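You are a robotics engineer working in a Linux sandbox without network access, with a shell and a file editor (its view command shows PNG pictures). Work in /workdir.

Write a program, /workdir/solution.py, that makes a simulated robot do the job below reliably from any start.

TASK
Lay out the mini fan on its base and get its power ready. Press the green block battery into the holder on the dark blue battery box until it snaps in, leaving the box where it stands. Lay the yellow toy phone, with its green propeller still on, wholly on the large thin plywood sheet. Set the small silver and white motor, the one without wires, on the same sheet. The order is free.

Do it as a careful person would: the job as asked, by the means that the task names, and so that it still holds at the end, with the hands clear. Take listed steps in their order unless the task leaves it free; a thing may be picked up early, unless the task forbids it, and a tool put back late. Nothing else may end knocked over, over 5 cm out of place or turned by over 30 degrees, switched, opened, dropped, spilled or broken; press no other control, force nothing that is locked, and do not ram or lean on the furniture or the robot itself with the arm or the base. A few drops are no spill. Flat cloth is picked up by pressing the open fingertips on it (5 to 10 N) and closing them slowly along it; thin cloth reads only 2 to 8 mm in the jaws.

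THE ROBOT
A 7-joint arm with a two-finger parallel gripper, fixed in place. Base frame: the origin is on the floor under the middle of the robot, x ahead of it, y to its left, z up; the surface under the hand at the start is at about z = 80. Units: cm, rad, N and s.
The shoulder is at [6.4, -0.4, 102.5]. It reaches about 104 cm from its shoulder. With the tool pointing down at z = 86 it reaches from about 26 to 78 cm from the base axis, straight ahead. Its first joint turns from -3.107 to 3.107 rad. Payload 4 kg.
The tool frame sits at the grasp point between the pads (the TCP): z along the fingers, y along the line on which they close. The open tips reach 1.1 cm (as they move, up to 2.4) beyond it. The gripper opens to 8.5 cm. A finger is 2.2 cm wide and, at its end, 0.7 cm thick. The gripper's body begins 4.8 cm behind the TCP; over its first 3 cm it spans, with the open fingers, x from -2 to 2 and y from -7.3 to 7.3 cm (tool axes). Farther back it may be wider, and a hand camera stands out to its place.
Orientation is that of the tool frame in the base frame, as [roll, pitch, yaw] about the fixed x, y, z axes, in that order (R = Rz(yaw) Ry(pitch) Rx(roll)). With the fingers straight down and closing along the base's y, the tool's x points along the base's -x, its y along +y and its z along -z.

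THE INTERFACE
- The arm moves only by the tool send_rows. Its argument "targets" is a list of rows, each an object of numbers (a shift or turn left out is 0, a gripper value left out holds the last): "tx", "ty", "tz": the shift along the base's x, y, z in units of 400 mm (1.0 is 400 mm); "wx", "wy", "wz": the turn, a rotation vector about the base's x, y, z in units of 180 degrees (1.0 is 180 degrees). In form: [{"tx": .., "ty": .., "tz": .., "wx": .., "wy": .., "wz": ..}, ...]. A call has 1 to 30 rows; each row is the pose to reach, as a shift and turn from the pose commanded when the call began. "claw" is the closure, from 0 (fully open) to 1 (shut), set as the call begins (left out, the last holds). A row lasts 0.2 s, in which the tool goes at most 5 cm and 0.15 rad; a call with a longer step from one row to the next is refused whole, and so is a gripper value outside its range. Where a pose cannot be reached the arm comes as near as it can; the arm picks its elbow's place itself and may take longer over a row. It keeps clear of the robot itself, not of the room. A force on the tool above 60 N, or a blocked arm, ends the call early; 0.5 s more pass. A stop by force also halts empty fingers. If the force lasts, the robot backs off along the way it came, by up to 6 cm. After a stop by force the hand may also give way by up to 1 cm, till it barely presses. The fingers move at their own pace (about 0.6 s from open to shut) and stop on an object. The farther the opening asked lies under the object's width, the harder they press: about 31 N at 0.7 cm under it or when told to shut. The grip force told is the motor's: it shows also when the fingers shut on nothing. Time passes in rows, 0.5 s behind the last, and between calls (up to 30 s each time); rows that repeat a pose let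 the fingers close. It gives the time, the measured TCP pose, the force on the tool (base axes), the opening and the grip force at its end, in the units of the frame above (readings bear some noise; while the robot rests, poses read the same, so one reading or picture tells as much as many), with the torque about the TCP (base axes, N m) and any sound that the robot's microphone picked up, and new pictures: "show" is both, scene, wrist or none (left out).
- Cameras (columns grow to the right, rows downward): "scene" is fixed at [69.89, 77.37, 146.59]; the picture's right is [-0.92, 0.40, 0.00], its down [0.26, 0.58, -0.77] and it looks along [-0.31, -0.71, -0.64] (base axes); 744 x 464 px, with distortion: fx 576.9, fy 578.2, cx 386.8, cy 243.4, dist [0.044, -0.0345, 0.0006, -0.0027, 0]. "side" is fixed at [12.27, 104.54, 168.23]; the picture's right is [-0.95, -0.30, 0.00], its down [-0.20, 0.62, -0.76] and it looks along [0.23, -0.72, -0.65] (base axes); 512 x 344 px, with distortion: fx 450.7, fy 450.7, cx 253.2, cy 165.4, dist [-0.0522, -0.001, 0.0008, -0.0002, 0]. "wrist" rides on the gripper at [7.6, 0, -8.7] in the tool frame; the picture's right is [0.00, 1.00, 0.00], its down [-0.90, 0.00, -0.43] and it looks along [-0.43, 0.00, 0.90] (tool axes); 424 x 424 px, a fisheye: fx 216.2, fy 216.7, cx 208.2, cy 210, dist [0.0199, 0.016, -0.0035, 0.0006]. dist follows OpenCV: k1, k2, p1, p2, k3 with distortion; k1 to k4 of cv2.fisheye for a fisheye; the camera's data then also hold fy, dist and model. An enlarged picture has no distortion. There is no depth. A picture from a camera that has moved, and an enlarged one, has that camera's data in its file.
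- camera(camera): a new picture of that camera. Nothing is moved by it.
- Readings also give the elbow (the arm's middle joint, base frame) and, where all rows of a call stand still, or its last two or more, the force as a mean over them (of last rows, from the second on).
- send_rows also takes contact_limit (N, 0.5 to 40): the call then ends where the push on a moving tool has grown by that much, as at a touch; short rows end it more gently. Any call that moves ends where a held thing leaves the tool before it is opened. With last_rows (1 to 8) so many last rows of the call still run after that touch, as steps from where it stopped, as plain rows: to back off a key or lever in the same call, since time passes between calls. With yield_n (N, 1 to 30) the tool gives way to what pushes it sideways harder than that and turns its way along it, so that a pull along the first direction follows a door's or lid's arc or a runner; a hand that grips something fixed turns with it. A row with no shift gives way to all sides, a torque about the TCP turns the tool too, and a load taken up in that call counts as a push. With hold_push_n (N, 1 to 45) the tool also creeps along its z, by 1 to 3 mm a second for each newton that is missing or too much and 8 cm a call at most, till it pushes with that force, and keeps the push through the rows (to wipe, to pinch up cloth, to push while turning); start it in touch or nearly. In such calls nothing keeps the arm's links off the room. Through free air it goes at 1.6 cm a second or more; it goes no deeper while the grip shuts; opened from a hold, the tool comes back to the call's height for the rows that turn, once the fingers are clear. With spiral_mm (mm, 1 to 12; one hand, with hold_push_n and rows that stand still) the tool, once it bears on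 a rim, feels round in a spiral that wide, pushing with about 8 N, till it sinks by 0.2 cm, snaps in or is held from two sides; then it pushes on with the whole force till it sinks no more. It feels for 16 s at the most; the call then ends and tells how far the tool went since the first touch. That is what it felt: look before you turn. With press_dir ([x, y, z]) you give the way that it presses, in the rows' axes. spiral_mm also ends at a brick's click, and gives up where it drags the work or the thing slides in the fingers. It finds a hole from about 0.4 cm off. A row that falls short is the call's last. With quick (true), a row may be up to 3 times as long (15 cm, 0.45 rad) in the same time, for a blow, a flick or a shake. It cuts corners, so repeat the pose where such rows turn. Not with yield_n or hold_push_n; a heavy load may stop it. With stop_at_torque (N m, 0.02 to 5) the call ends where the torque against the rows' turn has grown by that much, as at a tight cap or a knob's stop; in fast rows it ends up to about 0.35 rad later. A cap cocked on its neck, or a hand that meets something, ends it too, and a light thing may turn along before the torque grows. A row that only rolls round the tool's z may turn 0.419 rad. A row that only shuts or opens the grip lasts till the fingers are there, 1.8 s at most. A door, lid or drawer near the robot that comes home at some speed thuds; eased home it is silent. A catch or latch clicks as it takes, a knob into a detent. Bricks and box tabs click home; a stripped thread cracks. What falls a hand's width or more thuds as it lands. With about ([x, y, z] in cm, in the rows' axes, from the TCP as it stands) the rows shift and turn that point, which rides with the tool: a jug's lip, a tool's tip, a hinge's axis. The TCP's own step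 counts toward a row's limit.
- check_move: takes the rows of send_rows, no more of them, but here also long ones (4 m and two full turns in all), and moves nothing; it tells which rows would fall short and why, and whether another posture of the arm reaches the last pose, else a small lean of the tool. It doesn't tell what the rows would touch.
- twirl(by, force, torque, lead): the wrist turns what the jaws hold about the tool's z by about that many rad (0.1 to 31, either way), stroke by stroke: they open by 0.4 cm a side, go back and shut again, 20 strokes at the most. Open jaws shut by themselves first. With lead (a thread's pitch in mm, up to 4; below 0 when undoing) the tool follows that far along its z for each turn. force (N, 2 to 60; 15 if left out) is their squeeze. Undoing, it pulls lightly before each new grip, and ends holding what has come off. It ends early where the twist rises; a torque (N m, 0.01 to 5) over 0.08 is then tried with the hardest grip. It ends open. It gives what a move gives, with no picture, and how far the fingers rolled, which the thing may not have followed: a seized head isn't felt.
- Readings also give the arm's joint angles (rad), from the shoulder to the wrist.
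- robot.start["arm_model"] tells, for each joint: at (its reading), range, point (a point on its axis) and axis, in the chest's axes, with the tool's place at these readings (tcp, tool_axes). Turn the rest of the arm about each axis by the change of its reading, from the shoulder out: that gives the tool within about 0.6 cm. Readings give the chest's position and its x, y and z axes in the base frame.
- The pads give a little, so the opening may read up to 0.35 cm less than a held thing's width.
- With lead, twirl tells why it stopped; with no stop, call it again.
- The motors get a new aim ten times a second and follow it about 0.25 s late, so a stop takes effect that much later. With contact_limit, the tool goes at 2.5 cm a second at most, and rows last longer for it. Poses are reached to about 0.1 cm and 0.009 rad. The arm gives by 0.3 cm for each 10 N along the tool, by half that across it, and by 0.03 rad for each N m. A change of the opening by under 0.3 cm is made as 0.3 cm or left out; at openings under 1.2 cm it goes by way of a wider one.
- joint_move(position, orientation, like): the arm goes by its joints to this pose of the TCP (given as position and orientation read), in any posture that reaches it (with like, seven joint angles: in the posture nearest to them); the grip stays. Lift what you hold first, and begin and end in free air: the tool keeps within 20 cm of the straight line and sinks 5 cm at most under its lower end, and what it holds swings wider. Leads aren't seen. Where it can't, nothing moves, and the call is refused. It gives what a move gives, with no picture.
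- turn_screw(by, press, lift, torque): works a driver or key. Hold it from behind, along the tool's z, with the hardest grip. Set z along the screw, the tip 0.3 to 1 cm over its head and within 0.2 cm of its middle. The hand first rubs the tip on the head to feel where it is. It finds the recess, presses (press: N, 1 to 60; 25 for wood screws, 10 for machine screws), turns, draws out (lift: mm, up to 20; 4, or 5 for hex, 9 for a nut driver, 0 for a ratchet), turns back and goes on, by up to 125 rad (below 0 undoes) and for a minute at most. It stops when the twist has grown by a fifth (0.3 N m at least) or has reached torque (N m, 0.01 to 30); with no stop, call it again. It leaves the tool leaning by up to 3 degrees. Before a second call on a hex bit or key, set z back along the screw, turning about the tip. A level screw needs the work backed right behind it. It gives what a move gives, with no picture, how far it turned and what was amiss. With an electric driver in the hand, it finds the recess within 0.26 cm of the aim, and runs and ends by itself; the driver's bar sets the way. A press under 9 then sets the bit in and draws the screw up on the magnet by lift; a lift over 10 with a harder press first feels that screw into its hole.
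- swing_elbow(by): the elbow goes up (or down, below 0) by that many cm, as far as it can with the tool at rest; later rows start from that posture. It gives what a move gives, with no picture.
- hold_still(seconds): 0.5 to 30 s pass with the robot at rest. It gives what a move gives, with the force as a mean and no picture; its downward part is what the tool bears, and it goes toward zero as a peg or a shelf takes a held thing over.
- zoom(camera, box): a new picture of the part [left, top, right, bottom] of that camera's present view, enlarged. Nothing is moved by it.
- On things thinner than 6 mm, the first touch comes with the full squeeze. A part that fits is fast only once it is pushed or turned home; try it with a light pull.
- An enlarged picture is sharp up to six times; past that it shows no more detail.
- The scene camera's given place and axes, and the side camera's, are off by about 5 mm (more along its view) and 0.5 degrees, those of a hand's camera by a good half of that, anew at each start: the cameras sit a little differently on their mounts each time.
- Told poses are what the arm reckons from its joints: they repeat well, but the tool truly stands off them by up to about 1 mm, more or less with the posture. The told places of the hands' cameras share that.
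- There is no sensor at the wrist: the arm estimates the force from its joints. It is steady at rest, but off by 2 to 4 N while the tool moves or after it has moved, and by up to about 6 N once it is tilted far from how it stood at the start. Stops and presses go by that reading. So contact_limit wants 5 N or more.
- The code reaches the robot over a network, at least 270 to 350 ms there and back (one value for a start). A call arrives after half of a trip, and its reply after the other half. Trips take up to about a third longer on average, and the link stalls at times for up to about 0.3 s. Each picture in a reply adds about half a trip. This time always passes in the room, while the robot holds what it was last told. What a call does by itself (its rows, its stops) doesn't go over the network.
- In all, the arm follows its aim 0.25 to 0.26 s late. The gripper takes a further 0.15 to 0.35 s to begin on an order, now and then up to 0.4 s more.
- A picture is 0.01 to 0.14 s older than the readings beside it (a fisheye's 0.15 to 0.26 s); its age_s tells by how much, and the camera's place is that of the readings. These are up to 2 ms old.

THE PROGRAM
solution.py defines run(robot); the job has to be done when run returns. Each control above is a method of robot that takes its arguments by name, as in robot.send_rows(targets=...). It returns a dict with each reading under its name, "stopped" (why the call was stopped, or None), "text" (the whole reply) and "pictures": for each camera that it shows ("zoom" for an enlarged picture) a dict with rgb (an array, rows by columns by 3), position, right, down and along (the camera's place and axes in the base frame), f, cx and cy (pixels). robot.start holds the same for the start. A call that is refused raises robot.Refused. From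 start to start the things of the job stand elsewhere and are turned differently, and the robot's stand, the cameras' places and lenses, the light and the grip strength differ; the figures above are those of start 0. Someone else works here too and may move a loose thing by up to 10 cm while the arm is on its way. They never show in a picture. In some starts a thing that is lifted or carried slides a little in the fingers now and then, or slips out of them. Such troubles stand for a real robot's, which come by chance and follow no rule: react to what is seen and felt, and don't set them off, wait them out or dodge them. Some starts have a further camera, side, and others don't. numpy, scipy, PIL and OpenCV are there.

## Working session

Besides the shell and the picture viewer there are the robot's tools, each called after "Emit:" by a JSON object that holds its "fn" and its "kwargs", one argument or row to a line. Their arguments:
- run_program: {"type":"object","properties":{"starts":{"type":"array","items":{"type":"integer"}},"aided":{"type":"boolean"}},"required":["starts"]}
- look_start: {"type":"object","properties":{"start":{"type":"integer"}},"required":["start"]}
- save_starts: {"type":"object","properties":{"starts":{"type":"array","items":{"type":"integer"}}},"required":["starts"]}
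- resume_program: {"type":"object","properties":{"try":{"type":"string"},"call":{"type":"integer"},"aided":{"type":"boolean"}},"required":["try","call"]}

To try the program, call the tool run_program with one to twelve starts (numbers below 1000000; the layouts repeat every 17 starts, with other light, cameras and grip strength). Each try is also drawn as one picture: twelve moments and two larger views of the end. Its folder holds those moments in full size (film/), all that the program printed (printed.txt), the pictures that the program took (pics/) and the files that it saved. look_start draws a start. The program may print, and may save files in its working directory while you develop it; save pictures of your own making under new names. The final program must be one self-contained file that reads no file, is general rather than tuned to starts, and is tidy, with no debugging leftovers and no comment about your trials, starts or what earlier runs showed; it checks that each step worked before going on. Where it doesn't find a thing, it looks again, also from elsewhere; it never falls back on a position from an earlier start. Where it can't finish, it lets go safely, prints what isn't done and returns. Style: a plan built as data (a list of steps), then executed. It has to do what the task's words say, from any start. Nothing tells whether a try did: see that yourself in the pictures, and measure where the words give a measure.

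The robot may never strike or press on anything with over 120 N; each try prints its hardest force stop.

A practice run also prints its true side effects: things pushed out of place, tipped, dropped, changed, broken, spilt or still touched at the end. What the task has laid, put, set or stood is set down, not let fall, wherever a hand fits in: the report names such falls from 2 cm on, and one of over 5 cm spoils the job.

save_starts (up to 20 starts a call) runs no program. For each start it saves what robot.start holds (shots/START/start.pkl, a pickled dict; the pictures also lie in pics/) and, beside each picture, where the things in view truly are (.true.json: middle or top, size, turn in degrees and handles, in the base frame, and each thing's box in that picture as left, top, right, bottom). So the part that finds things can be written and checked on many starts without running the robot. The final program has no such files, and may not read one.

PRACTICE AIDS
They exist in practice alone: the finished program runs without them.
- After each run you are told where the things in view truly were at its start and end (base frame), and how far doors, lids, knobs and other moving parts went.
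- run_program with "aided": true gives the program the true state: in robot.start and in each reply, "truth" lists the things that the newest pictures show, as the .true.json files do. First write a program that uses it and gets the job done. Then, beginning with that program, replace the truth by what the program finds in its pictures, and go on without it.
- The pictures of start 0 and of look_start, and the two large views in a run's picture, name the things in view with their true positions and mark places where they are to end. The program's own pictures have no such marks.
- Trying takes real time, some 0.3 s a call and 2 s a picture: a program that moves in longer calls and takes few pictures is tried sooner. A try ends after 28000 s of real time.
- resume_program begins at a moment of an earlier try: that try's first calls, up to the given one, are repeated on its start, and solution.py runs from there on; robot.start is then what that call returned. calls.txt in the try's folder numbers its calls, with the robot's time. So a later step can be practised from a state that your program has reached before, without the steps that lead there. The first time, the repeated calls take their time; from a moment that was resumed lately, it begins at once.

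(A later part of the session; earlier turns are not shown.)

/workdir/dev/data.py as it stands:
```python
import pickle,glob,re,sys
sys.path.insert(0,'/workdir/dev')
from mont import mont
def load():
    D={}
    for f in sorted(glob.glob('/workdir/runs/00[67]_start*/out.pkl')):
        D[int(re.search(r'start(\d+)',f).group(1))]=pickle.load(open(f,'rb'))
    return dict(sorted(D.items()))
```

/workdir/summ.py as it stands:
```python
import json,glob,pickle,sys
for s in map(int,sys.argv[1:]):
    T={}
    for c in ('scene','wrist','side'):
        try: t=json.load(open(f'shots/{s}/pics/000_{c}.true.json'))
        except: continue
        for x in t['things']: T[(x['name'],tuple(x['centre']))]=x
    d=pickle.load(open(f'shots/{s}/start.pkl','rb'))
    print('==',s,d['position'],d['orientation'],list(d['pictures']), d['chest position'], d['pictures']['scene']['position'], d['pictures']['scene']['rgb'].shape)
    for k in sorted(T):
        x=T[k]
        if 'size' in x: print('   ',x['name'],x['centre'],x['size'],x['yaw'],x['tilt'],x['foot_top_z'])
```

```bash
cd /workdir && for f in src/h*.py src/i*.py; do echo "#### $f"; cat $f; done
```

```text
#### src/h_hand.py


# --------------------------------------------------------------------------- picking up and setting down

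GAP = 0.7  # between an open pad and the thing
GIVE = 0.03  # how far the arm yields for each newton
SLIDE = 2.2  # how far a load may have slid down between the fingers
LEANS = (0.0, -0.17, 0.17, -0.35, 0.35)


@dataclass(frozen=True)
class Grasp:
    tool: Frame
    width: float
    cost: float
    blind: bool = False  # on the way there the camera is too low for a good look

    @classmethod
    def at(cls, contact, tip_height, heading, lean, width, cost=0.0):
        """The pads on both sides of the contact point, their lowest corner at tip_height."""
        tool = Frame.tool(contact, heading, lean)
        depth = (contact[2] - tip_height - FINGER_HALF_WIDTH * abs(math.sin(lean))) / math.cos(lean)
        return cls(tool.moved((depth - TIP) * tool.axes[:, 2]), width, cost + 2.0 * abs(lean))

    def clutter(self, view, own_tint, ground):
        """The share of the room for the open fingers in which the view shows other things."""
        along, aside = np.meshgrid(np.linspace(-1.4, 1.4, 9), np.linspace(0.5, GAP + 1.0, 6) + self.width / 2)
        finger = np.stack([along, aside, np.zeros_like(along)], axis=-1)
        middle = np.r_[self.tool.outward([0.0, 0.0, TIP])[:2], ground + 0.8]
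        points = Frame.level(middle, self.tool.yaw).outward(np.concatenate([finger, -finger]))
        other = 1.0 - view.sample(np.maximum(view.tints["mat"], view.tints[own_tint]), points)
        return float(np.mean(other * view.shows(points)))


@dataclass(frozen=True)
class Load:
    """A thing in the hand."""
    thing: Thing
    hold: Frame  # the thing's frame in the tool's
    width: float
    source: Frame  # the tool's pose where it was picked up


class Hand:
    """Picks things up, carries them low over the bench and sets them down."""

    def __init__(self, arm, bench):
        self.arm, self.bench = arm, bench
        self.load = None

    def difficulty(self, tool, approach):
        """The cost of bringing the tool to a pose by way of the approach's pose."""
        arm = self.arm
        cost = arm.strain(tool) + arm.strain(approach(tool)) + arm.effort(tool)
        return cost + self.bench.crowding(tool) if cost < math.inf else cost

    def choose_goal(self, hold, goals, approach):
        """The cost and the tool's pose for the easiest of the thing's (cost, frame) goals."""
        grip, cheapest = hold.inverse(), (math.inf, None)
        for cost, goal in sorted(goals, key=lambda goal: goal[0]):
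            if cost >= cheapest[0]:
                break
            cost += self.difficulty(goal @ grip, approach)
            if cost < cheapest[0]:
                cheapest = (cost, goal @ grip)
        return cheapest

    def goal(self, goals, approach):
        """The tool's pose with the load at the easiest of its goals."""
        return best([self.choose_goal(self.load.hold, goals, approach)],
                    f"no place for the {self.load.thing.name} is within reach")

    def choose_grasp(self, frame, grasps, goals, approach):
        options = [(grasp.cost + self.difficulty(grasp.tool, self.arm.cleared), grasp) for grasp in grasps]
        return best(((cost + self.choose_goal(grasp.tool.inverse() @ frame, goals, approach)[0], grasp)
                     for cost, grasp in options if cost < math.inf), "no grasp is within reach")

    def close_in(self, thing, grasps_of, goals, approach):
        """Brings the open fingers just over the thing, checking its place on the way; gives the grasp."""
        arm, bench = self.arm, self.bench
        frame = bench.places[thing]
        for _ in range(4):
            grasp = self.choose_grasp(frame, grasps_of(frame), goals, approach)
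            arm.rise()
            for height in (arm.cleared(grasp.tool).origin[2] - grasp.tool.origin[2], 3.2):
                arm.go(grasp.tool.moved(height * UP))
                frame = frame if grasp.blind else bench.sight(thing, frame.origin)
                if not frame:
                    raise Setback(f"the {thing.name} is no longer where it was")
                planned = grasp.tool
                grasp = min(grasps_of(frame), key=lambda new: new.tool.distance(planned) + 10 * new.tool.angle(planned))
                if grasp.tool.distance(planned) > 0.8 or grasp.tool.angle(planned) > 0.2:
                    break
            else:
                arm.set_opening(grasp.width + 2 * GAP)
                arm.go(grasp.tool.moved(3.0 * UP))
                return grasp
        raise Setback(f"the {thing.name} does not keep its place")

    def pick(self, thing, grasps_of, goals, approach):
        """Grips the thing, last seen a moment ago, in a way that also suits one of its goals."""
        arm = self.arm
        grasp = self.close_in(thing, grasps_of, goals, approach)
        if all(arm.feel_down(grasp.tool.origin[2], 0.4, force) > 0.25 for force in (6.0, 9.0)):
            raise Setback(f"the fingers met something beside the {thing.name}")
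        arm.set_opening(0.0)
        widths = [grasp.width] if thing is BATTERY else thing.size[1:]  # the others may lie on either side
        if min(abs(arm.opening - width) for width in widths) > 0.45:
            raise Setback(f"the fingers did not close on the {thing.name}")
        frame = self.bench.places[thing]
        twist = wrap(arm.pose.yaw - grasp.tool.yaw)
        hold = arm.pose.inverse() @ replace(frame, axes=about_z(twist) @ frame.axes)
        self.load = Load(thing, hold.moved([0.0, -hold.origin[1], 0.0]), arm.opening, arm.pose)

    @property
    def holding(self):
        return self.load is not None and abs(self.arm.opening - self.load.width) < 0.5

    def check_load(self):
        if not self.holding:
            raise Setback(f"the {self.load.thing.name} slipped out of the fingers")

    def carry(self, goal):
        """Lifts the load and takes it to the goal, no higher than the way there needs."""
        arm, load = self.arm, self.load
        height = max(goal.origin[2], arm.pose.origin[2])
        tall = [self.bench.places[thing].origin for thing in (BOX, BATTERY)
                if load.thing is not BATTERY and thing in self.bench.places]
        if tall and any(distance_to(load.thing, pose @ load.hold, np.array(tall)) < 5.5 for pose in arm.route(goal)):
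            height += 3.5
        for pose in (arm.pose, goal):
            lifted = pose.moved((height - pose.origin[2]) * UP)
            if lifted.distance(arm.pose) > 0.2 or lifted.angle(arm.pose) > 0.02:
                arm.go(lifted, step=2.5)
                self.check_load()

    def release(self, gap=GAP):
        """Takes any push off the load, opens the fingers and lifts the hand clear."""
        arm, load = self.arm, self.load
        if arm.upward_force > 7.0:
            arm.shift(GIVE * (arm.upward_force - 3.0) * UP)
        self.bench.places[load.thing] = arm.pose @ load.hold
        arm.set_opening(load.width + 2 * gap)
        self.load = None
        arm.rise()
        arm.set_opening(FULL_OPENING)

    def set_down(self, goal):
        """Lowers the load from over the goal until it rests, and lets go."""
        arm = self.arm
        arm.go(goal.moved(SLIDE * UP))
        above = arm.feel_down(goal.origin[2] - 0.9, 0.2) - 0.9
        if above > 0.25 and self.holding:  # an early touch is only believed when it is felt again
            above = arm.feel_down(goal.origin[2] - 0.9, 0.15) - 0.9
        self.check_load()
        if above > SLIDE - 0.2:
            raise Setback(f"something is in the way under the {self.load.thing.name}")
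        self.release()

    def recover(self):
        """Puts a load back where it came from, or notes where it was lost, and clears the hand."""
        arm = self.arm
        if self.holding:
            with suppress(Setback):
                self.carry(self.load.source.moved(4.2 * UP))
                self.set_down(self.load.source)
        if self.holding:
            arm.feel_down(arm.table + TIP, 0.3, 8.0)
            self.release()
        if self.load:
            self.bench.places[self.load.thing] = arm.pose @ self.load.hold
            self.load = None
        elif arm.opening > 0.5:
            arm.set_opening(arm.opening + GAP)
        arm.rise()
        arm.set_opening(FULL_OPENING)
#### src/i_job.py


# --------------------------------------------------------------------------- the job

WELL = np.array([0.0, 1.15, 0.0])  # the holder's mouth in the frame of the box's top
WELL_DEPTH = 1.23  # how far the battery's foot is under the top when it has snapped in
ON_CATCH, ON_RIM = 0.5, 0.95  # how much higher it stands before the snap, and if it has missed
HOVER = WELL_DEPTH + SLIDE


def seats(box):
    """The battery's two frames when it is home in the holder."""
    return [(0.0, box @ Frame.level(WELL + (BATTERY_FOOT - WELL_DEPTH) * UP, turn)) for turn in (0.0, math.pi)]


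def past_the_well(tool):
    """From the tool's pose with the battery home: one from which the camera sees the box's print."""
    return tool.moved(about_z(tool.yaw) @ [3.5, 0.0, HOVER])


def over(tool):
    return tool.moved(3.0 * UP)


class Job:
    def __init__(self, robot):
        self.arm = Arm(robot)
        self.camera = Camera(self.arm)
        self.bench = Bench(self.arm, self.camera)
        self.hand = Hand(self.arm, self.bench)
        self.snapped = False

    # ---- the battery

    def work_on_battery(self):
        """Does what the battery needs next, according to where it is found."""
        if self.battery_in_holder():
            self.press_battery()
        elif is_upright(self.bench.find(BATTERY)):
            self.insert_battery()
        else:
            self.stand_battery_up()

    def battery_in_holder(self):
        (_, seat), _ = seats(self.bench.find(BOX))
        shape = Silhouette(self.bench.last_view, seat.origin)
        for height in (ON_CATCH / 2, ON_RIM):
            expected = seat.moved(height * UP)
            score, battery = shape.fit(expected.moved, np.zeros(3), np.array([0.5, 0.5, 0.02]), seat.origin[2])
            if score > BATTERY.sure and battery.distance(expected) < 0.4:
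                self.bench.places[BATTERY] = battery
                return True
        return False

    def upright_grasps(self, battery):
        foot = battery.origin[2] - BATTERY_FOOT
        grasps = [Grasp.at(np.r_[battery.origin[:2], foot + 3.7], foot + 2.35, battery.yaw + quarter * math.pi / 2,
                           lean, BATTERY.size[(quarter + 1) % 2], 0.0 if quarter % 2 else 0.4)
                  for quarter in range(4) for lean in (*LEANS, -0.52, 0.52, 0.65, 0.8)]
        return self.with_clutter(grasps, "teal", 2.0)

    def fallen_grasps(self, battery):
        """Grasps across the lying battery, straight or slanting toward its terminals."""
        heading = math.atan2(*-battery.axes[1::-1, 2])
        width, height = BATTERY.size[1::-1] if abs(battery.axes[2, 0]) > 0.7 else BATTERY.size[:2]
        grasps = [Grasp.at(battery.outward([0.0, 0.0, shift]), battery.origin[2] - height / 2 + 0.25,
                           heading + turn, lean, width, 0.2 * abs(shift - 0.5))
                  for turn, lean in ((0, 0.0), (0, 0.5), (0, 0.6), (math.pi, 0.0), (math.pi, -0.8), (math.pi, -0.95))
                  for shift in (0.5, 1.2, -0.3)]
        return self.with_clutter([replace(grasp, blind=abs(grasp.tool.lean) > 0.3) for grasp in grasps], "teal", 6.0)

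    def with_clutter(self, grasps, tint, weight):
        view = self.bench.last_view
        return [replace(grasp, cost=grasp.cost + weight * grasp.clutter(view, tint, self.arm.table))
                for grasp in grasps]

    def stand_battery_up(self):
        """Stands the fallen battery on its terminals or, failing that, lays it where this is easier."""
        hand, spot, battery = self.hand, self.bench.free_spot(7.0), self.bench.find(BATTERY)
        if is_upright(battery):
            return
        reluctance = 6.0 if np.linalg.norm(battery.origin - spot) > 4.0 else 30.0
        goals = [(0.0, resting(UPRIGHT, spot[2], [*spot[:2], yaw])) for yaw in np.arange(16) * math.pi / 8]
        goals += [(reluctance, resting(stance, spot[2], [*spot[:2], math.pi + turn]))
                  for stance in (ON_FACE, ON_EDGE) for turn in (-0.8, 0.0, 0.8)]
        hand.pick(BATTERY, self.fallen_grasps, goals, over)
        goal = hand.goal(goals, over)
        hand.carry(over(goal))
        hand.set_down(goal)

    def insert_battery(self):
        arm, bench, hand = self.arm, self.bench, self.hand
        hand.pick(BATTERY, self.upright_grasps, seats(bench.places[BOX]), past_the_well)
        self.check_hold(doubt=(0.5, 0.3, 0.01))
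        home = self.aim_battery().origin[2]
        arm.sounds = ""
        on_rim = all(arm.touch(home, force) > ON_CATCH + 0.1 for force in (7.0, 12.0))
        hand.check_load()
        if on_rim:
            arm.feel_for_hole(12.0)
        self.push_until_snap(home, (16.0, 28.0))
        above = arm.touch(home, 6.0)  # backing off from the push, the hand may have lifted the box
        hand.check_load()
        if not self.snapped and above > (ON_CATCH + ON_RIM) / 2:
            raise Setback("the battery did not find the holder")
        hand.release(gap=0.4)

    def check_hold(self, doubt):
        """Looks how the battery sits in the fingers."""
        load = self.hand.load
        view = self.camera.close_view(self.arm.pose.outward(load.hold.origin) - 1.5 * UP, 3.3)
        score, hold = held_battery_fit(view, load.hold, doubt)
        if score < BATTERY.sure:
            raise Setback("the battery sits askew in the fingers")
        self.hand.load = replace(load, hold=hold)

    def home_pose(self):
        return self.hand.goal(seats(self.bench.places[BOX]), past_the_well)

    def aim_battery(self):
        """Brings the battery right over the holder; gives the tool's pose with the battery home."""
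        arm, bench, hand = self.arm, self.bench, self.hand
        for _ in range(3):
            before = bench.places[BOX]
            hand.carry(past_the_well(self.home_pose()))
            box = bench.sight(BOX, before.origin, 2.0)
            if not box:
                raise Setback("the battery box is no longer where it was")
            if box.distance(before) < 0.7:
                break
        arm.go(self.home_pose().moved(HOVER * UP))
        hand.check_load()
        self.check_hold(doubt=(0.01, 0.05, 1.0))
        home = self.home_pose()
        arm.go(home.moved((WELL_DEPTH + 0.9) * UP))
        return home

    def push_until_snap(self, home_height, forces):
        """Pushes down with each of the forces in turn, until the snap is heard."""
        for force in forces:
            if "snap" not in self.arm.sounds:
                self.arm.feel_down(home_height - 0.3 - GIVE * force, 0.15, force)
        self.snapped = "snap" in self.arm.sounds

    def press_battery(self):
        """Presses on the top of the battery in the holder with the shut fingertips."""
        arm = self.arm
        (_, seat), _ = seats(self.bench.places[BOX])
        top = seat.origin + BATTERY.size[2] / 2 * UP
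        poses = [Grasp.at(top, top[2], seat.yaw + quarter * math.pi / 2, lean, 0.0).tool
                 for quarter in range(4) for lean in (0.0, 0.17, 0.35, 0.52, 0.65, 0.8)]
        home = best(((self.hand.difficulty(pose, over) + 2.0 * pose.lean, pose) for pose in poses),
                    "the battery's top is out of reach")
        arm.travel(over(home))
        arm.set_opening(0.0)
        arm.go(home.moved(1.8 * UP))
        arm.sounds = ""
        above = arm.touch(home.origin[2], 7.0)
        self.push_until_snap(home.origin[2], (20.0, 32.0, 40.0))
        self.snapped = self.snapped or -0.35 < above < ON_CATCH / 3  # then it was home already
        arm.shift(3.0 * UP)
        arm.set_opening(FULL_OPENING)
        if not self.snapped and above > (ON_CATCH + ON_RIM) / 2 and is_upright(self.bench.find(BATTERY)):
            self.insert_battery()

    # ---- the phone and the motor

    def lies_on_sheet(self, thing):
        """Looks closely where the thing was left and where else the sheet seems to bear it."""
        bench = self.bench
        sheet = bench.find(SHEET)
        look = MOTOR_ON_SHEET if thing is MOTOR else thing
        score, seen = outline_fit(look, bench.last_view, sheet.origin + thing.level * UP, 10.0)
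        for lead in (bench.places.get(thing), seen if score > 0.6 * thing.sure else None):
            if lead and margin_on(sheet, thing, lead) > 0.0 and bench.inspect(thing, lead.origin):
                return margin_on(sheet, thing, bench.places[thing]) > 0.4
        return False

    def spots_on_sheet(self, thing):
        """The (cost, frame) of places on the sheet, well inside it and apart from the other thing."""
        places = self.bench.places
        sheet, other = places[SHEET], MOTOR if thing is PHONE else PHONE
        if thing is PHONE:
            middle = Frame.level([-sum(PHONE.span[:2]) / 2, 0.0, 0.0])
            choices = [(0.3 * abs(abs(y) - 2.8) + abs(x) / 4 + abs(skew), Frame.level([x, y, 0], turn + skew) @ middle)
                       for x in (-1, 0, 1) for y in (-3.6, -2.8, -1.5, 0, 1.5, 2.8, 3.6)
                       for turn in (0, math.pi) for skew in (-0.3, 0, 0.3)]
        else:
            choices = [(0.0, Frame.level([x, y, 0], yaw)) for x in (-5, -2.5, 0, 2.5, 5) for y in (-4.6, -3.8, 3.8, 4.6)
                       for yaw in np.linspace(0, math.tau, 12, endpoint=False)]
        spots = []
        for cost, local in choices:
            frame = (sheet @ local).moved(thing.level * UP)
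            margin, apart = margin_on(sheet, thing, frame), 9.0
            if other in places and self.bench.is_over(SHEET, places[other].origin):
                phone, motor = (frame, places[other]) if thing is PHONE else (places[other], frame)
                apart = distance_to(PHONE, phone, motor.origin)
            if margin > 1.0 and apart > 2.8:
                spots.append((cost + max(2.2 - margin, 0) ** 2 + max(4.2 - apart, 0) ** 2, frame))
        return spots

    def lying_grasps(self, thing, frame):
        shifts, tint = ((1.0, 2.2, -0.2), "yellow") if thing is PHONE else ((0.1,), "metal")
        grasps = [Grasp.at(frame.outward([shift, 0.0, 0.0]), frame.origin[2] - thing.level + 0.3,
                           frame.yaw + turn, lean, thing.size[1], 0.3 * abs(shift - shifts[0]))
                  for shift in shifts for turn in (0.0, math.pi) for lean in LEANS]
        return self.with_clutter(grasps, tint, 6.0)

    def lay_on_sheet(self, thing):
        bench, hand = self.bench, self.hand
        bench.find(thing)
        spots = self.spots_on_sheet(thing)
        hand.pick(thing, partial(self.lying_grasps, thing), spots, over)
        goal = hand.goal(spots, over)
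        hand.carry(over(goal))
        view, points = self.camera.wide_view(), bench.places[SHEET].outward(grid(6.5, 0.5) * [1.4, 1.0, 1.0])
        if np.mean(view.sample(view.tints["mat"], points) * view.shows(points)) > 0.06:
            raise Setback("the sheet is no longer where it was")
        hand.set_down(goal)


# --------------------------------------------------------------------------- the plan

@dataclass(frozen=True)
class Step:
    name: str
    is_done: Callable
    do: Callable


PLAN = [
    Step("survey the bench and calibrate the camera",
         lambda job: job.bench.calibrated, lambda job: job.bench.survey()),
    Step("press the battery into the holder until it snaps in",
         lambda job: job.snapped, lambda job: job.work_on_battery()),
    Step("lay the phone on the sheet",
         lambda job: job.lies_on_sheet(PHONE), lambda job: job.lay_on_sheet(PHONE)),
    Step("set the motor on the sheet",
         lambda job: job.lies_on_sheet(MOTOR), lambda job: job.lay_on_sheet(MOTOR)),
]
ATTEMPTS = 12


def carry_out(step, job):
    """Does the step until its check holds, or the attempts are used up; tells whether it holds."""
    for attempt in range(ATTEMPTS + 1):
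        try:
            if step.is_done(job):
                return True
            if attempt < ATTEMPTS:
                step.do(job)
        except (Setback, ValueError, cv2.error) as setback:  # the last two come from unusable pictures
            print(f"Setback in '{step.name}': {setback}")
            with suppress(Setback):
                job.hand.recover()
    return False


def run(robot):
    job = Job(robot)
    for _ in range(2):  # the second pass makes sure that the later steps have undone nothing
        undone = [step for step in PLAN if not carry_out(step, job)]
    with suppress(Setback):
        job.arm.travel(Frame.tool(*OVERVIEWS[0][1]))
    for step in undone:
        print(f"Not done: {step.name}")
```

View /workdir/start0/pics/000_scene.png

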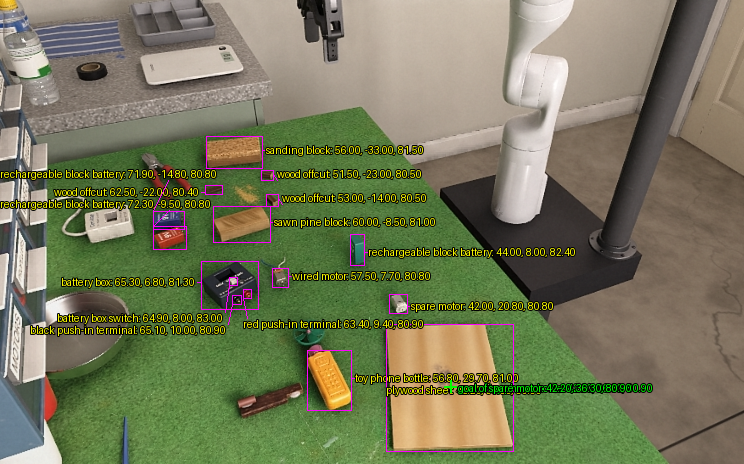

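```bash
cd /workdir && cat dev/hook.py && cat dev/lib.py && cat dev/summ.py && ls runs | tail -15 && ls runs/020_start2004 && ls runs/020_start2004/pics | head -20
```

```text
# ---- development hook
import pickle, time, traceback
LOG = dict(views=[], truth={}, t0=time.time())
NAMES = {"plywood sheet": "plywood sheet", "toy phone": "toy phone bottle", "spare motor": "spare motor",
         "battery box": "battery box", "block battery": "green"}
def _note(r):
    for t in r.get("truth") or []:
        n = t["name"]
        if n == "rechargeable block battery":
            others = LOG.setdefault("others", [])
            if "green" not in LOG["truth"] or LOG.get("t", 0) < 14:
                if t.get("tilt"): others.append(t["centre"]); continue
            if any(np.linalg.norm(np.subtract(t["centre"], o)) < 0.5 for o in others): continue
            n = "green"
        LOG["truth"][n] = t
_F = open("log.txt", "w"); _print = print
def _log(*a): _print(f"[{LOG.get('n',0):3d} {LOG.get('t',0):3.0f}]", *a, file=_F, flush=True)
def print(*a, **k): _log("!!", *a); _print(*a, **k)
def _r(v, k=2): return np.round(np.asarray(v, float), k).tolist()
_call = Arm.call
def call(self, control, **kw):
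    if "n" not in LOG: _note(self.robot.start)
    LOG["n"] = LOG.get("n", 0) + 1
    r = _call(self, control, **kw); _note(r); LOG["t"] = self.reading.get("time_s", 0)
    if VERBOSE or r.get("stopped") or r.get("heard"):
        if control == "send_rows" and (VERBOSE or "contact_limit" not in kw or r.get("heard")):
            _log("   rows", len(kw["targets"]), _r(r["position"]), "F", _r(r["wrist_force"], 0), "w", r["gripper_width"], r.get("heard") or "", (r.get("stopped") or "")[:110])
    for name, pic in (r.get("pictures") or {}).items():
        LOG["views"].append(dict(n=LOG["n"], pic=pic, position=self.reading["position"], orientation=self.reading["orientation"], width=self.opening, truth=dict(LOG["truth"])))
    return r
Arm.call = call
def _err(thing, frame):
    t = LOG["truth"].get(NAMES[thing.name])
    if not t: return ""
    return f"err {_r(frame.origin[:2] - t['centre'][:2])} yaw {math.degrees(wrap(2*(frame.yaw - math.radians(t['yaw'])))/2):.1f} tilt {t['tilt']}"
def _wrap(name, tell):
    f = globals()[name]
    def g(*a, **k):
        out = f(*a, **k); tell(out, *a)
        if LOG["views"]: LOG["views"][-1].setdefault("fits", []).append((name, getattr(a[0], "name", ""), out[0], out[1].origin, out[1].axes))
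        return out
    globals()[name] = g
_wrap("outline_fit", lambda o, th, *a: _log("fit", th.name, round(o[0], 2), _r(o[1].origin, 1), round(o[1].yaw, 2), _err(th, o[1])))
_wrap("loose_battery_fit", lambda o, *a: _log("fit battery", round(o[0], 2), _r(o[1].origin, 1), "upright" if is_upright(o[1]) else "LYING", _err(BATTERY, o[1])))
_wrap("held_battery_fit", lambda o, v, h, d: _log("held", round(o[0], 2), _r(o[1].origin - h.origin), _err(BATTERY, v.tool @ o[1]), 'dz', round((v.tool @ o[1]).origin[2] - 0.18 - LOG['truth'].get('green', {'centre': [0,0,0]})['centre'][2], 2)))
def _method(cls, name, tell):
    f = getattr(cls, name)
    def g(self, *a, **k):
        out = f(self, *a, **k); tell(self, out, *a); return out
    setattr(cls, name, g)
_method(Bench, "survey", lambda s, o: (LOG.update(mount=s.camera.mount, table=s.arm.table), _log("calib", _r(s.camera.mount, 3), round(s.arm.table, 2), "back", s.arm.bench_back)))
_method(Hand, "pick", lambda s, o, th, *a: _log("PICKED", th.name, _r(s.arm.pose.origin), "head", round(s.arm.pose.yaw, 2), "lean", round(s.arm.pose.lean, 2), "w", s.arm.opening, "F", s.arm.reading["gripper_force"]))
_method(Arm, "feel_down", lambda s, o, *a: _log("  felt", round(o, 2), "z", round(s.pose.origin[2], 2), "F", _r(s.reading["wrist_force"], 0), "stop" if s.reading["stopped"] else ""))
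_method(Job, "push_until_snap", lambda s, o, h, *a: _log("pushed", s.snapped, round(s.arm.pose.origin[2] - h, 2)))
_method(Job, "battery_in_holder", lambda s, o: _log("in holder", o))
_method(Silhouette, "fit", lambda s, o, f, g, *a: a and np.ndim(a[0]) == 1 and a[0][-1] == 0.02 and o[0] and _log("  seat fit", round(o[0], 2), _r(o[1].origin - f(g).origin)))
_method(Hand, "goal", lambda s, o, *a: _log("goal", _r(o.origin), "head", round(o.yaw, 2), "lean", round(o.lean, 2)))
def _lies(s, o, th):
    P = s.bench.places
    if o: _log("ON SHEET", th.name, "margin", round(margin_on(P[SHEET], th, P[th]), 2))
_method(Job, "lies_on_sheet", _lies)
import os
_TEST = globals().get("TEST", "")
if "drop" in _TEST:
    _carry = Hand.carry
    def carry(self, goal):
        if self.load.thing is BATTERY and not LOG.get("dropped"):
            LOG["dropped"] = True
            rng = np.random.default_rng(int(1000 * abs(self.bench.places[BOX].origin[0])) + SEED)
            share = rng.uniform(0.0, 1.0); p = self.arm.pose
            self.arm.go(p.moved((goal.origin[2] - p.origin[2]) * UP), 2.5)
            p = self.arm.pose.toward(goal, share)
            self.arm.go(Frame(p.origin, Rotation.from_rotvec(0.25 * unit(np.r_[rng.normal(size=2), 0])).as_matrix() @ p.axes), 2.5)
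            _log("DROP at", round(share, 2)); self.arm.set_opening(5.0); self.check_load()
        _carry(self, goal)
    Hand.carry = carry
if "lose" in _TEST:
    _carry2 = Hand.carry
    def carry2(self, goal):
        th = self.load.thing
        if th is not BATTERY and not LOG.get("lost" + th.name):
            LOG["lost" + th.name] = True
            rng = np.random.default_rng(int(1000 * abs(self.bench.places[SHEET].origin[0])) + SEED + len(th.name))
            p = self.arm.pose
            self.arm.go(p.moved((goal.origin[2] - p.origin[2]) * UP), 2.5)
            route = self.arm.route(goal, 1.0)
            d = rng.uniform(0, 12); k = max([0] + [i for i, q in enumerate(route) if q.distance(goal) > d])
            self.arm.go(route[k], 2.5)
            p = self.arm.pose
            self.arm.go(Frame(p.origin, Rotation.from_rotvec(0.2 * unit(np.r_[rng.normal(size=2), 0])).as_matrix() @ p.axes), 2.5)
            _log("!! DROP: at", round(d, 1)); self.arm.set_opening(6.0); self.check_load()
        _carry2(self, goal)
    Hand.carry = carry2
_carry3 = Hand.carry
def carry3(self, goal):
    try: _carry3(self, goal)
    finally:
        if self.arm.pose.origin[2] - goal.origin[2] > 1: _log("!! HIGH: high carry", self.load.thing.name)
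Hand.carry = carry3
if "nobat" in _TEST: del PLAN[1]
if "soft" in _TEST:
    _push = Job.push_until_snap
    def push_until_snap(self, h, forces):
        _push(self, h, () if self.hand.load else forces)
    Job.push_until_snap = push_until_snap
if "off" in _TEST:
    _aim = Job.aim_battery
    def aim_battery(self):
        h = _aim(self); rng = np.random.default_rng(int(1000 * abs(self.bench.places[BOX].origin[0])) + SEED)
        d = unit(np.r_[rng.normal(size=2), 0]) * rng.uniform(0.2, 0.45); _log("OFFSET", _r(d @ self.bench.places[BOX].axes)); self.arm.shift(d)
        return h
    Job.aim_battery = aim_battery
_method(Arm, "feel_for_hole", lambda s, o, *a: _log("SPIRAL", _r(s.pose.origin), s.reading["text"][:330].replace(chr(10), " ")))
if "only" in _TEST: del PLAN[2:]
if "stop" in _TEST:
    class Stop(Exception): pass
    def _stop(self):
        for _ in range(2): self.bench.missed = True; self.bench.inspect(BATTERY, self.bench.places[BATTERY].origin)
        raise Stop()
    Job.stand_battery_up = _stop
_run = run
def run(robot):
    try:
        _run(robot)
    except Exception as e:
        _log(traceback.format_exc()); _print("EXC", repr(e))
    _log("end; real", round(time.time() - LOG["t0"]))
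    if SAVE: pickle.dump(LOG, open("log.pkl", "wb"))
import sys,glob,pickle,types,time
sys.path.insert(0,'/workdir/dev')
import numpy as np, cv2
from data import load, mont
np.set_printoptions(precision=2,suppress=True,linewidth=200)
def source(): return ''.join(open(f).read() for f in sorted(glob.glob('/workdir/src/*.py')))
S=types.ModuleType('S'); sys.modules['S']=S; exec(compile(source(),'S','exec'),S.__dict__)
M0=pickle.load(open('/workdir/dev/mounts.pkl','rb'))
def mkview(o,s,out=None):
    m=M0[s][:6].copy(); m[3:]*=-1
    return S.View(o['pic'],S.Frame(np.array(o['position']),S.Rotation.from_euler('xyz',o['orientation']).as_matrix()),o['width'],m)
def truth(T,name):
    t=T[name]; c=np.array(t['centre'],float); y=np.radians(t['yaw'])
    if name=='toy phone bottle': y+=np.pi; c=c-0.6*np.array([np.cos(y),np.sin(y),0])
    return S.Frame.level(c,y)
def runlog(run):
    L=pickle.load(open(glob.glob(f'/workdir/runs/{run}*/log.pkl')[0],'rb'))
    V={}
    for o in L['views']:
        V[o['n']]=S.View(o['pic'],S.Frame(np.array(o['position']),S.Rotation.from_euler('xyz',o['orientation']).as_matrix()),o['width'],L.get('mount',np.zeros(6)))
    return L,V,{o['n']:o for o in L['views']}
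def edge(v,tint='teal'):
    im=np.ascontiguousarray(v.picture['rgb']).copy(); m=(v.tints[tint]>.5).astype(np.uint8)
    im[cv2.morphologyEx(m,cv2.MORPH_GRADIENT,np.ones((2,2),np.uint8))>0]=(255,0,0); return im
def showmask(v,z):
    im=np.ascontiguousarray(v.picture['rgb']).copy(); P=np.r_[v.tool.origin[:2],z]+S.grid(25,.1); sh=v.shows(P)
    e=cv2.morphologyEx(sh.astype(np.uint8),cv2.MORPH_GRADIENT,np.ones((2,2),np.uint8))>0
    for u,w in v.project(P[e]).round().astype(int):
        if 0<=u<im.shape[1] and 0<=w<im.shape[0]: cv2.circle(im,(int(u),int(w)),1,(255,0,255),-1)
    return im
import sys,glob,re,os
for d in sorted(glob.glob(f'/workdir/runs/{sys.argv[1]}_*'),key=lambda d:int(d.split('start')[1])):
    t=open(d+'/log.txt').read().split('\n')
    out=[]
    for i,l in enumerate(t):
        b=l[10:]
        if b.startswith('held'): out.append('h'+b.split()[1])
        if b.startswith('pushed'): out.append(b)
        if b.startswith('SPIRAL'): out.append('SPIRAL')
        if b.startswith('!!'): out.append('!!'+b.split(': ')[-1][:50])
        if b.startswith('  felt'): out.append('f'+b.split()[1])
        if b.startswith('PICKED'): out.append('P:'+b.split()[2][:3]+re.search(r'lean (\S+)',b)[1])
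        if b.startswith('ON SHEET'): out.append('m'+b.split()[-1])
        if 'Traceback' in l: out.append('TRACEBACK')
    print(os.path.basename(d),' '.join(out))
019_start116
019_start117
019_start118
020_start2001
020_start2002
020_start2003
020_start2004
020_start2005
020_start2006
020_start2007
020_start2008
020_start2009
020_start2010
020_start2011
020_start2012
calls.txt
film
film.png
log.pkl
log.txt
pics
printed.txt
solution.py
000_scene.json
000_scene.png
000_side.json
000_side.png
000_wrist.json
000_wrist.png
004_wrist.json
004_wrist.png
006_wrist.json
006_wrist.png
009_wrist.json
009_wrist.png
012_zoom.json
012_zoom.png
014_zoom.json
014_zoom.png
017_zoom.json
017_zoom.png
019_zoom.json
019_zoom.png
```

```bash
cd /workdir && for d in runs/018_* runs/019_* runs/020_*; do if grep -q "left the\|slipped\|leaves\|no longer in" $d/log.txt; then echo "== $d"; grep -n -B3 -A4 "!!" $d/log.txt | grep -v "felt\|fit toy\|fit ply" | cut -c1-170 | grep "PICKED\|!!\|rows\|fit battery \|fit spare\|goal" | head -24; fi; done | head -130
```

```text
== runs/018_start0
8-[ 31  58] PICKED toy phone [56.8, 29.69, 82.74] head 1.58 lean -0.0 w 3.4 F 30.7
9-[ 31  58] goal [38.71, 35.16, 83.34] head -1.94 lean -0.0
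10:[ 34  63] !! DROP: at 11.5
11:[ 35  65] !! Setback in 'lay the phone on the sheet': the toy phone slipped out of the fingers
32-[ 74 128] PICKED spare motor [41.98, 20.86, 82.74] head -1.57 lean 0.01 w 2.0 F 31.0
33-[ 74 128] goal [43.9, 30.25, 83.34] head -1.94 lean 0.01
34:[ 77 131] !! DROP: at 8.4
35:[ 78 133] !! Setback in 'set the motor on the sheet': the spare motor slipped out of the fingers
37-[ 82 138] fit spare motor 0.26 [41.8, 36.9, 81.4] -0.22 err [2.28, 15.39] yaw 81.3 tilt 92
38-[ 84 141] fit spare motor 0.91 [39.4, 21.5, 80.8] -1.61 err [-0.11, 0.02] yaw 2.0 tilt 92
39-[ 86 143] fit spare motor 0.91 [39.5, 21.6, 80.8] -1.64 err [-0.04, 0.12] yaw 0.3 tilt 92
== runs/018_start12
8-[ 31  69] PICKED toy phone [56.93, 29.71, 82.74] head 1.59 lean 0.0 w 3.39 F 37.5
9-[ 31  69] goal [41.09, 39.16, 83.34] head 2.49 lean 0.0
10:[ 34  73] !! DROP: at 11.6
11:[ 35  75] !! Setback in 'lay the phone on the sheet': the toy phone slipped out of the fingers
27-[ 65 123] fit spare motor 0.89 [41.9, 20.9, 80.8] -1.55 err [-0.1, 0.15] yaw 1.1 tilt 90
28-[ 67 126] fit spare motor 0.87 [41.9, 21.0, 80.8] -1.56 err [-0.07, 0.22] yaw 0.8 tilt 90
29-[ 69 128] fit spare motor 0.18 [45.4, 17.5, 80.8] -1.83 err [0.05, 2.85] yaw 64.2 tilt 90
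30:[ 69 128] !! Setback in 'set the motor on the sheet': the spare motor is no longer where it was
32-[ 74 136] fit spare motor 0.27 [42.4, 34.9, 81.4] 0.53 err [-2.98, 20.32] yaw 19.1 tilt 90
33-[ 76 139] fit spare motor 0.03 [43.3, 24.2, 80.8] 2.16 err [-2.15, 9.63] yaw -67.5 tilt 90
34-[ 79 144] fit spare motor 0.89 [45.4, 14.7, 80.8] -2.89 err [-0.01, 0.11] yaw 3.6 tilt 90
38-[ 87 159] PICKED spare motor [45.16, 14.5, 82.77] head -2.85 lean 0.0 w 2.01 F 36.9
39-[ 87 159] goal [35.48, 35.59, 83.37] head -2.23 lean 0.0
40:[ 90 164] !! DROP: at 5.5
41:[ 91 166] !! Setback in 'set the motor on the sheet': the spare motor slipped out of the fingers
43-[ 95 171] fit spare motor 0.43 [38.9, 26.4, 81.4] 0.21 err [0.57, 0.69] yaw 64.0 tilt 92
44-[ 97 175] fit spare motor 0.53 [38.1, 26.3, 81.4] -1.13 err [-0.16, 0.55] yaw -12.6 tilt 92
45-[ 97 175] fit spare motor 0.37 [38.5, 26.3, 81.4] 0.6 err [0.2, 0.6] yaw 86.5 tilt 92
== runs/018_start14
8-[ 31  59] PICKED toy phone [56.83, 24.75, 82.75] head 1.6 lean -0.0 w 3.41 F 30.3
9-[ 31  59] goal [31.68, 33.9, 83.35] head 2.57 lean -0.0
10:[ 34  65] !! DROP: at 10.5
11:[ 35  67] !! Setback in 'lay the phone on the sheet': the toy phone slipped out of the fingers
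31-[ 73 133] PICKED spare motor [41.91, 16.1, 82.76] head 1.58 lean -0.0 w 1.99 F 30.9
32-[ 73 133] goal [26.15, 29.87, 83.36] head 2.57 lean -0.0
33:[ 76 138] !! DROP: at 5.0
34:[ 77 140] !! Setback in 'set the motor on the sheet': the spare motor slipped out of the fingers
36-[ 81 145] fit spare motor 0.56 [25.7, 22.3, 81.4] -0.82 err [0.15, 0.1] yaw -0.1 tilt 90
37-[ 83 147] fit spare motor 0.42 [26.7, 23.1, 81.4] 0.7 err [1.08, 0.91] yaw 87.1 tilt 90
38-[ 83 147] fit spare motor 0.38 [26.6, 23.3, 81.4] 0.79 err [0.96, 1.12] yaw -88.0 tilt 90
== runs/018_start2
8-[ 31  54] PICKED toy phone [56.91, 29.56, 82.68] head 1.57 lean 0.0 w 3.41 F 38.7
9-[ 31  54] goal [45.26, 48.25, 83.28] head 1.7 lean 0.0
10:[ 34  58] !! DROP: at 10.1
11:[ 35  60] !! Setback in 'lay the phone on the sheet': the toy phone slipped out of the fingers
32-[ 74 126] PICKED spare motor [41.96, 21.05, 82.69] head 1.58 lean -0.0 w 1.99 F 38.6
33-[ 74 126] goal [39.58, 40.06, 83.29] head 1.7 lean -0.0
34:[ 77 131] !! DROP: at 5.0
35:[ 78 133] !! Setback in 'set the motor on the sheet': the spare motor slipped out of the fingers
37-[ 82 138] fit spare motor 0.28 [37.4, 55.3, 81.4] 1.73 err [-2.15, 21.08] yaw -1.1 tilt 108
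38-[ 84 140] fit spare motor 0.87 [39.6, 34.4, 80.8] -1.37 err [-0.02, 0.19] yaw 1.6 tilt 108
39-[ 84 140] fit spare motor 0.65 [39.6, 34.4, 80.8] -1.37 err [-0.0, 0.16] yaw 1.7 tilt 108
47-[ 93 153] fit spare motor 0.63 [39.5, 34.3, 81.4] -1.41 err [-0.07, 0.14] yaw -1.0 tilt 108
48-[ 95 155] fit spare motor 0.22 [39.1, 35.0, 80.8] -0.99 err [-0.47, 0.75] yaw 23.3 tilt 108
49-[ 95 155] fit spare motor 0.54 [38.9, 35.9, 80.8] -0.84 err [-0.65, 1.71] yaw 32.0 tilt 108
50:[ 95 155] !! Setback in 'set the motor on the sheet': the spare motor is no longer where it was
52-[100 163] fit spare motor 0.45 [39.9, 35.0, 81.4] 0.26 err [0.31, 0.77] yaw -84.9 tilt 108
53-[102 166] fit spare motor 0.88 [39.6, 34.4, 80.8] -1.34 err [-0.05, 0.16] yaw 3.0 tilt 108
54-[102 166] fit spare motor 0.65 [39.5, 34.3, 80.8] -1.36 err [-0.05, 0.09] yaw 1.9 tilt 108
== runs/018_start6
8-[ 31  74] PICKED toy phone [56.88, 32.76, 82.87] head -1.55 lean 0.17 w 3.36 F 41.6
9-[ 31  74] goal [30.88, 66.2, 83.47] head 2.15 lean 0.17
10:[ 34  82] !! DROP: at 9.7
11:[ 35  84] !! Setback in 'lay the phone on the sheet': the toy phone slipped out of the fingers
32-[ 77 161] PICKED spare motor [41.96, 24.92, 82.98] head -1.56 lean -0.35 w 2.0 F 41.8
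33-[ 77 161] goal [38.34, 65.91, 83.58] head -1.52 lean -0.35
34:[ 80 168] !! DROP: at 5.2
35:[ 81 170] !! Setback in 'set the motor on the sheet': the spare motor slipped out of the fingers
37-[ 85 175] fit spare motor 0.32 [28.2, 69.5, 81.4] 2.6 err [-12.23, 13.42] yaw 42.9 tilt 92
38-[ 87 178] fit spare motor 0.24 [37.6, 62.1, 81.4] 1.9 err [-2.75, 6.04] yaw 2.7 tilt 92
39-[ 87 178] fit spare motor 0.19 [38.6, 60.3, 81.4] -1.01 err [-1.84, 4.25] yaw 16.3 tilt 92
== runs/018_start9
8-[ 31  72] PICKED toy phone [61.86, 33.8, 82.7] head -1.55 lean 0.0 w 3.4 F 39.1
9-[ 31  72] goal [48.08, 43.54, 83.3] head -2.62 lean 0.0
10:[ 34  77] !! DROP: at 2.0
11:[ 35  79] !! Setback in 'lay the phone on the sheet': the toy phone slipped out of the fingers
20:[ 60 129] !! Setback in 'lay the phone on the sheet': the fingers did not close on the toy phone
27:[ 75 155] !! Setback in 'lay the phone on the sheet': the fingers did not close on the toy phone
34:[ 90 178] !! Setback in 'lay the phone on the sheet': the fingers did not close on the toy phone
41:[105 202] !! Setback in 'lay the phone on the sheet': the fingers did not close on the toy phone
48:[120 226] !! Setback in 'lay the phone on the sheet': the fingers did not close on the toy phone
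55:[135 250] !! Setback in 'lay the phone on the sheet': the fingers did not close on the toy phone
62:[150 275] !! Setback in 'lay the phone on the sheet': the fingers did not close on the toy phone
69:[165 299] !! Setback in 'lay the phone on the sheet': the fingers did not close on the toy phone
76:[180 326] !! Setback in 'lay the phone on the sheet': the fingers did not close on the toy phone
83:[195 350] !! Setback in 'lay the phone on the sheet': the fingers did not close on the toy phone
90:[210 374] !! Setback in 'lay the phone on the sheet': the fingers did not close on the toy phone
94-[217 384] fit spare motor 0.22 [44.8, 44.8, 81.4] 0.52 err [-2.25, 18.97] yaw -60.5 tilt 90
99-[227 405] PICKED spare motor [46.95, 26.12, 82.7] head 1.59 lean -0.0 w 2.01 F 39.6
100-[227 405] goal [38.44, 45.74, 83.3] head 2.07 lean -0.0
101:[230 409] !! DROP: at 11.7
102:[231 411] !! Setback in 'set the motor on the sheet': the spare motor slipped out of the fingers
104-[235 416] fit spare motor 0.27 [44.7, 44.7, 81.4] -0.62 err [-2.51, 11.34] yaw -63.3 tilt 92
105-[237 419] fit spare motor 0.5 [46.5, 33.4, 81.4] 0.25 err [-0.73, -0.0] yaw -13.4 tilt 92
106-[237 419] fit spare motor 0.35 [46.5, 33.9, 81.4] 2.1 err [-0.66, 0.47] yaw -87.9 tilt 92
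== runs/019_start111
10-[ 32  55] goal [71.59, 4.76, 86.17] head 2.94 lean 0.0
11-[ 34  58]    rows 9 [58.11, 9.41, 89.67] F [-0.0, -2.0, 2.0] w 0.0  stopped in row 5: the held thing left the tool; the commanded pose is now the measured one
12:[ 34  58] !! Setback in 'press the battery into the holder until it snaps in': stopped in row 5: the held thing left the tool; the commanded pose is now the measured o
13-[ 38  63] fit battery box 0.59 [72.7, 4.5, 82.6] 1.37 
15-[ 40  65] fit battery 0.91 [53.7, 11.0, 82.6] upright 
16-[ 42  67] fit battery 0.97 [53.7, 11.1, 82.6] upright 
== runs/020_start2004
10-[ 32  70] goal [69.78, 0.21, 86.18] head -2.88 lean -0.0
11-[ 34  74]    rows 8 [62.02, 1.53, 89.62] F [-0.0, 0.0, 1.0] w 0.0  stopped in row 7: the held thing left the tool; the commanded pose is now the measured one
12:[ 34  74] !! Setback in 'press the battery into the holder until it snaps in': stopped in row 7: the held thing left the tool; the commanded pose is now the measured o
13-[ 38  78] fit battery box 0.68 [70.9, 0.5, 82.7] 1.84 
22-[ 50  95] PICKED block battery [60.69, 3.43, 82.73] head -3.01 lean 0.0 w 2.61 F 34.8
23-[ 50  95] goal [42.19, -0.19, 82.73] head -0.8 lean 0.0
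24-[ 52 100]    rows 16 [42.23, -0.16, 85.77] F [-1.0, 3.0, 2.0] w 0.0  stopped in row 16: the held thing left the tool; the commanded pose is now the measured one
25:[ 52 100] !! Setback in 'press the battery into the holder until it snaps in': stopped in row 16: the held thing left the tool; the commanded pose is now the measured 
26-[ 56 107] fit battery box 0.68 [70.9, 0.5, 82.7] 1.84 
28-[ 58 110] fit battery 0.91 [43.9, 0.6, 80.9] LYING 
29-[ 60 113] fit battery 0.93 [43.9, 0.6, 80.9] LYING 
72-[130 249] fit spare motor 0.89 [46.9, 20.8, 80.9] -1.56 
73-[132 251] fit spare motor 0.9 [47.0, 20.9, 80.9] -1.57 
74-[134 253] fit spare motor 0.25 [50.6, 19.4, 80.9] -0.27 
75:[134 253] !! Setback in 'set the motor on the sheet': the spare motor is no longer where it was
77-[139 262] fit spare motor 0.23 [37.5, 18.6, 81.5] -0.02 
78-[141 265] fit spare motor 0.0 [44.0, 17.9, 80.9] -0.26 
79-[144 270] fit spare motor 0.97 [55.2, 18.5, 80.9] 2.89 
83-[152 284] PICKED spare motor [54.86, 18.68, 82.81] head 2.92 lean 0.0 w 2.01 F 35.0
84-[152 284] goal [30.79, 25.77, 83.41] head -1.49 lean 0.0
85-[154 286]    rows 14 [54.42, 18.78, 86.42] F [2.0, 1.0, 0.0] w 0.0  stopped in row 1: the held thing left the tool; the commanded pose is now the measured one
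86:[154 286] !! Setback in 'set the motor on the sheet': stopped in row 1: the held thing left the tool; the commanded pose is now the measured one
88-[158 292] fit spare motor 0.3 [26.6, 21.1, 81.5] -1.53 
89-[160 296] fit spare motor 0.91 [55.9, 22.1, 80.9] 3.08 
```

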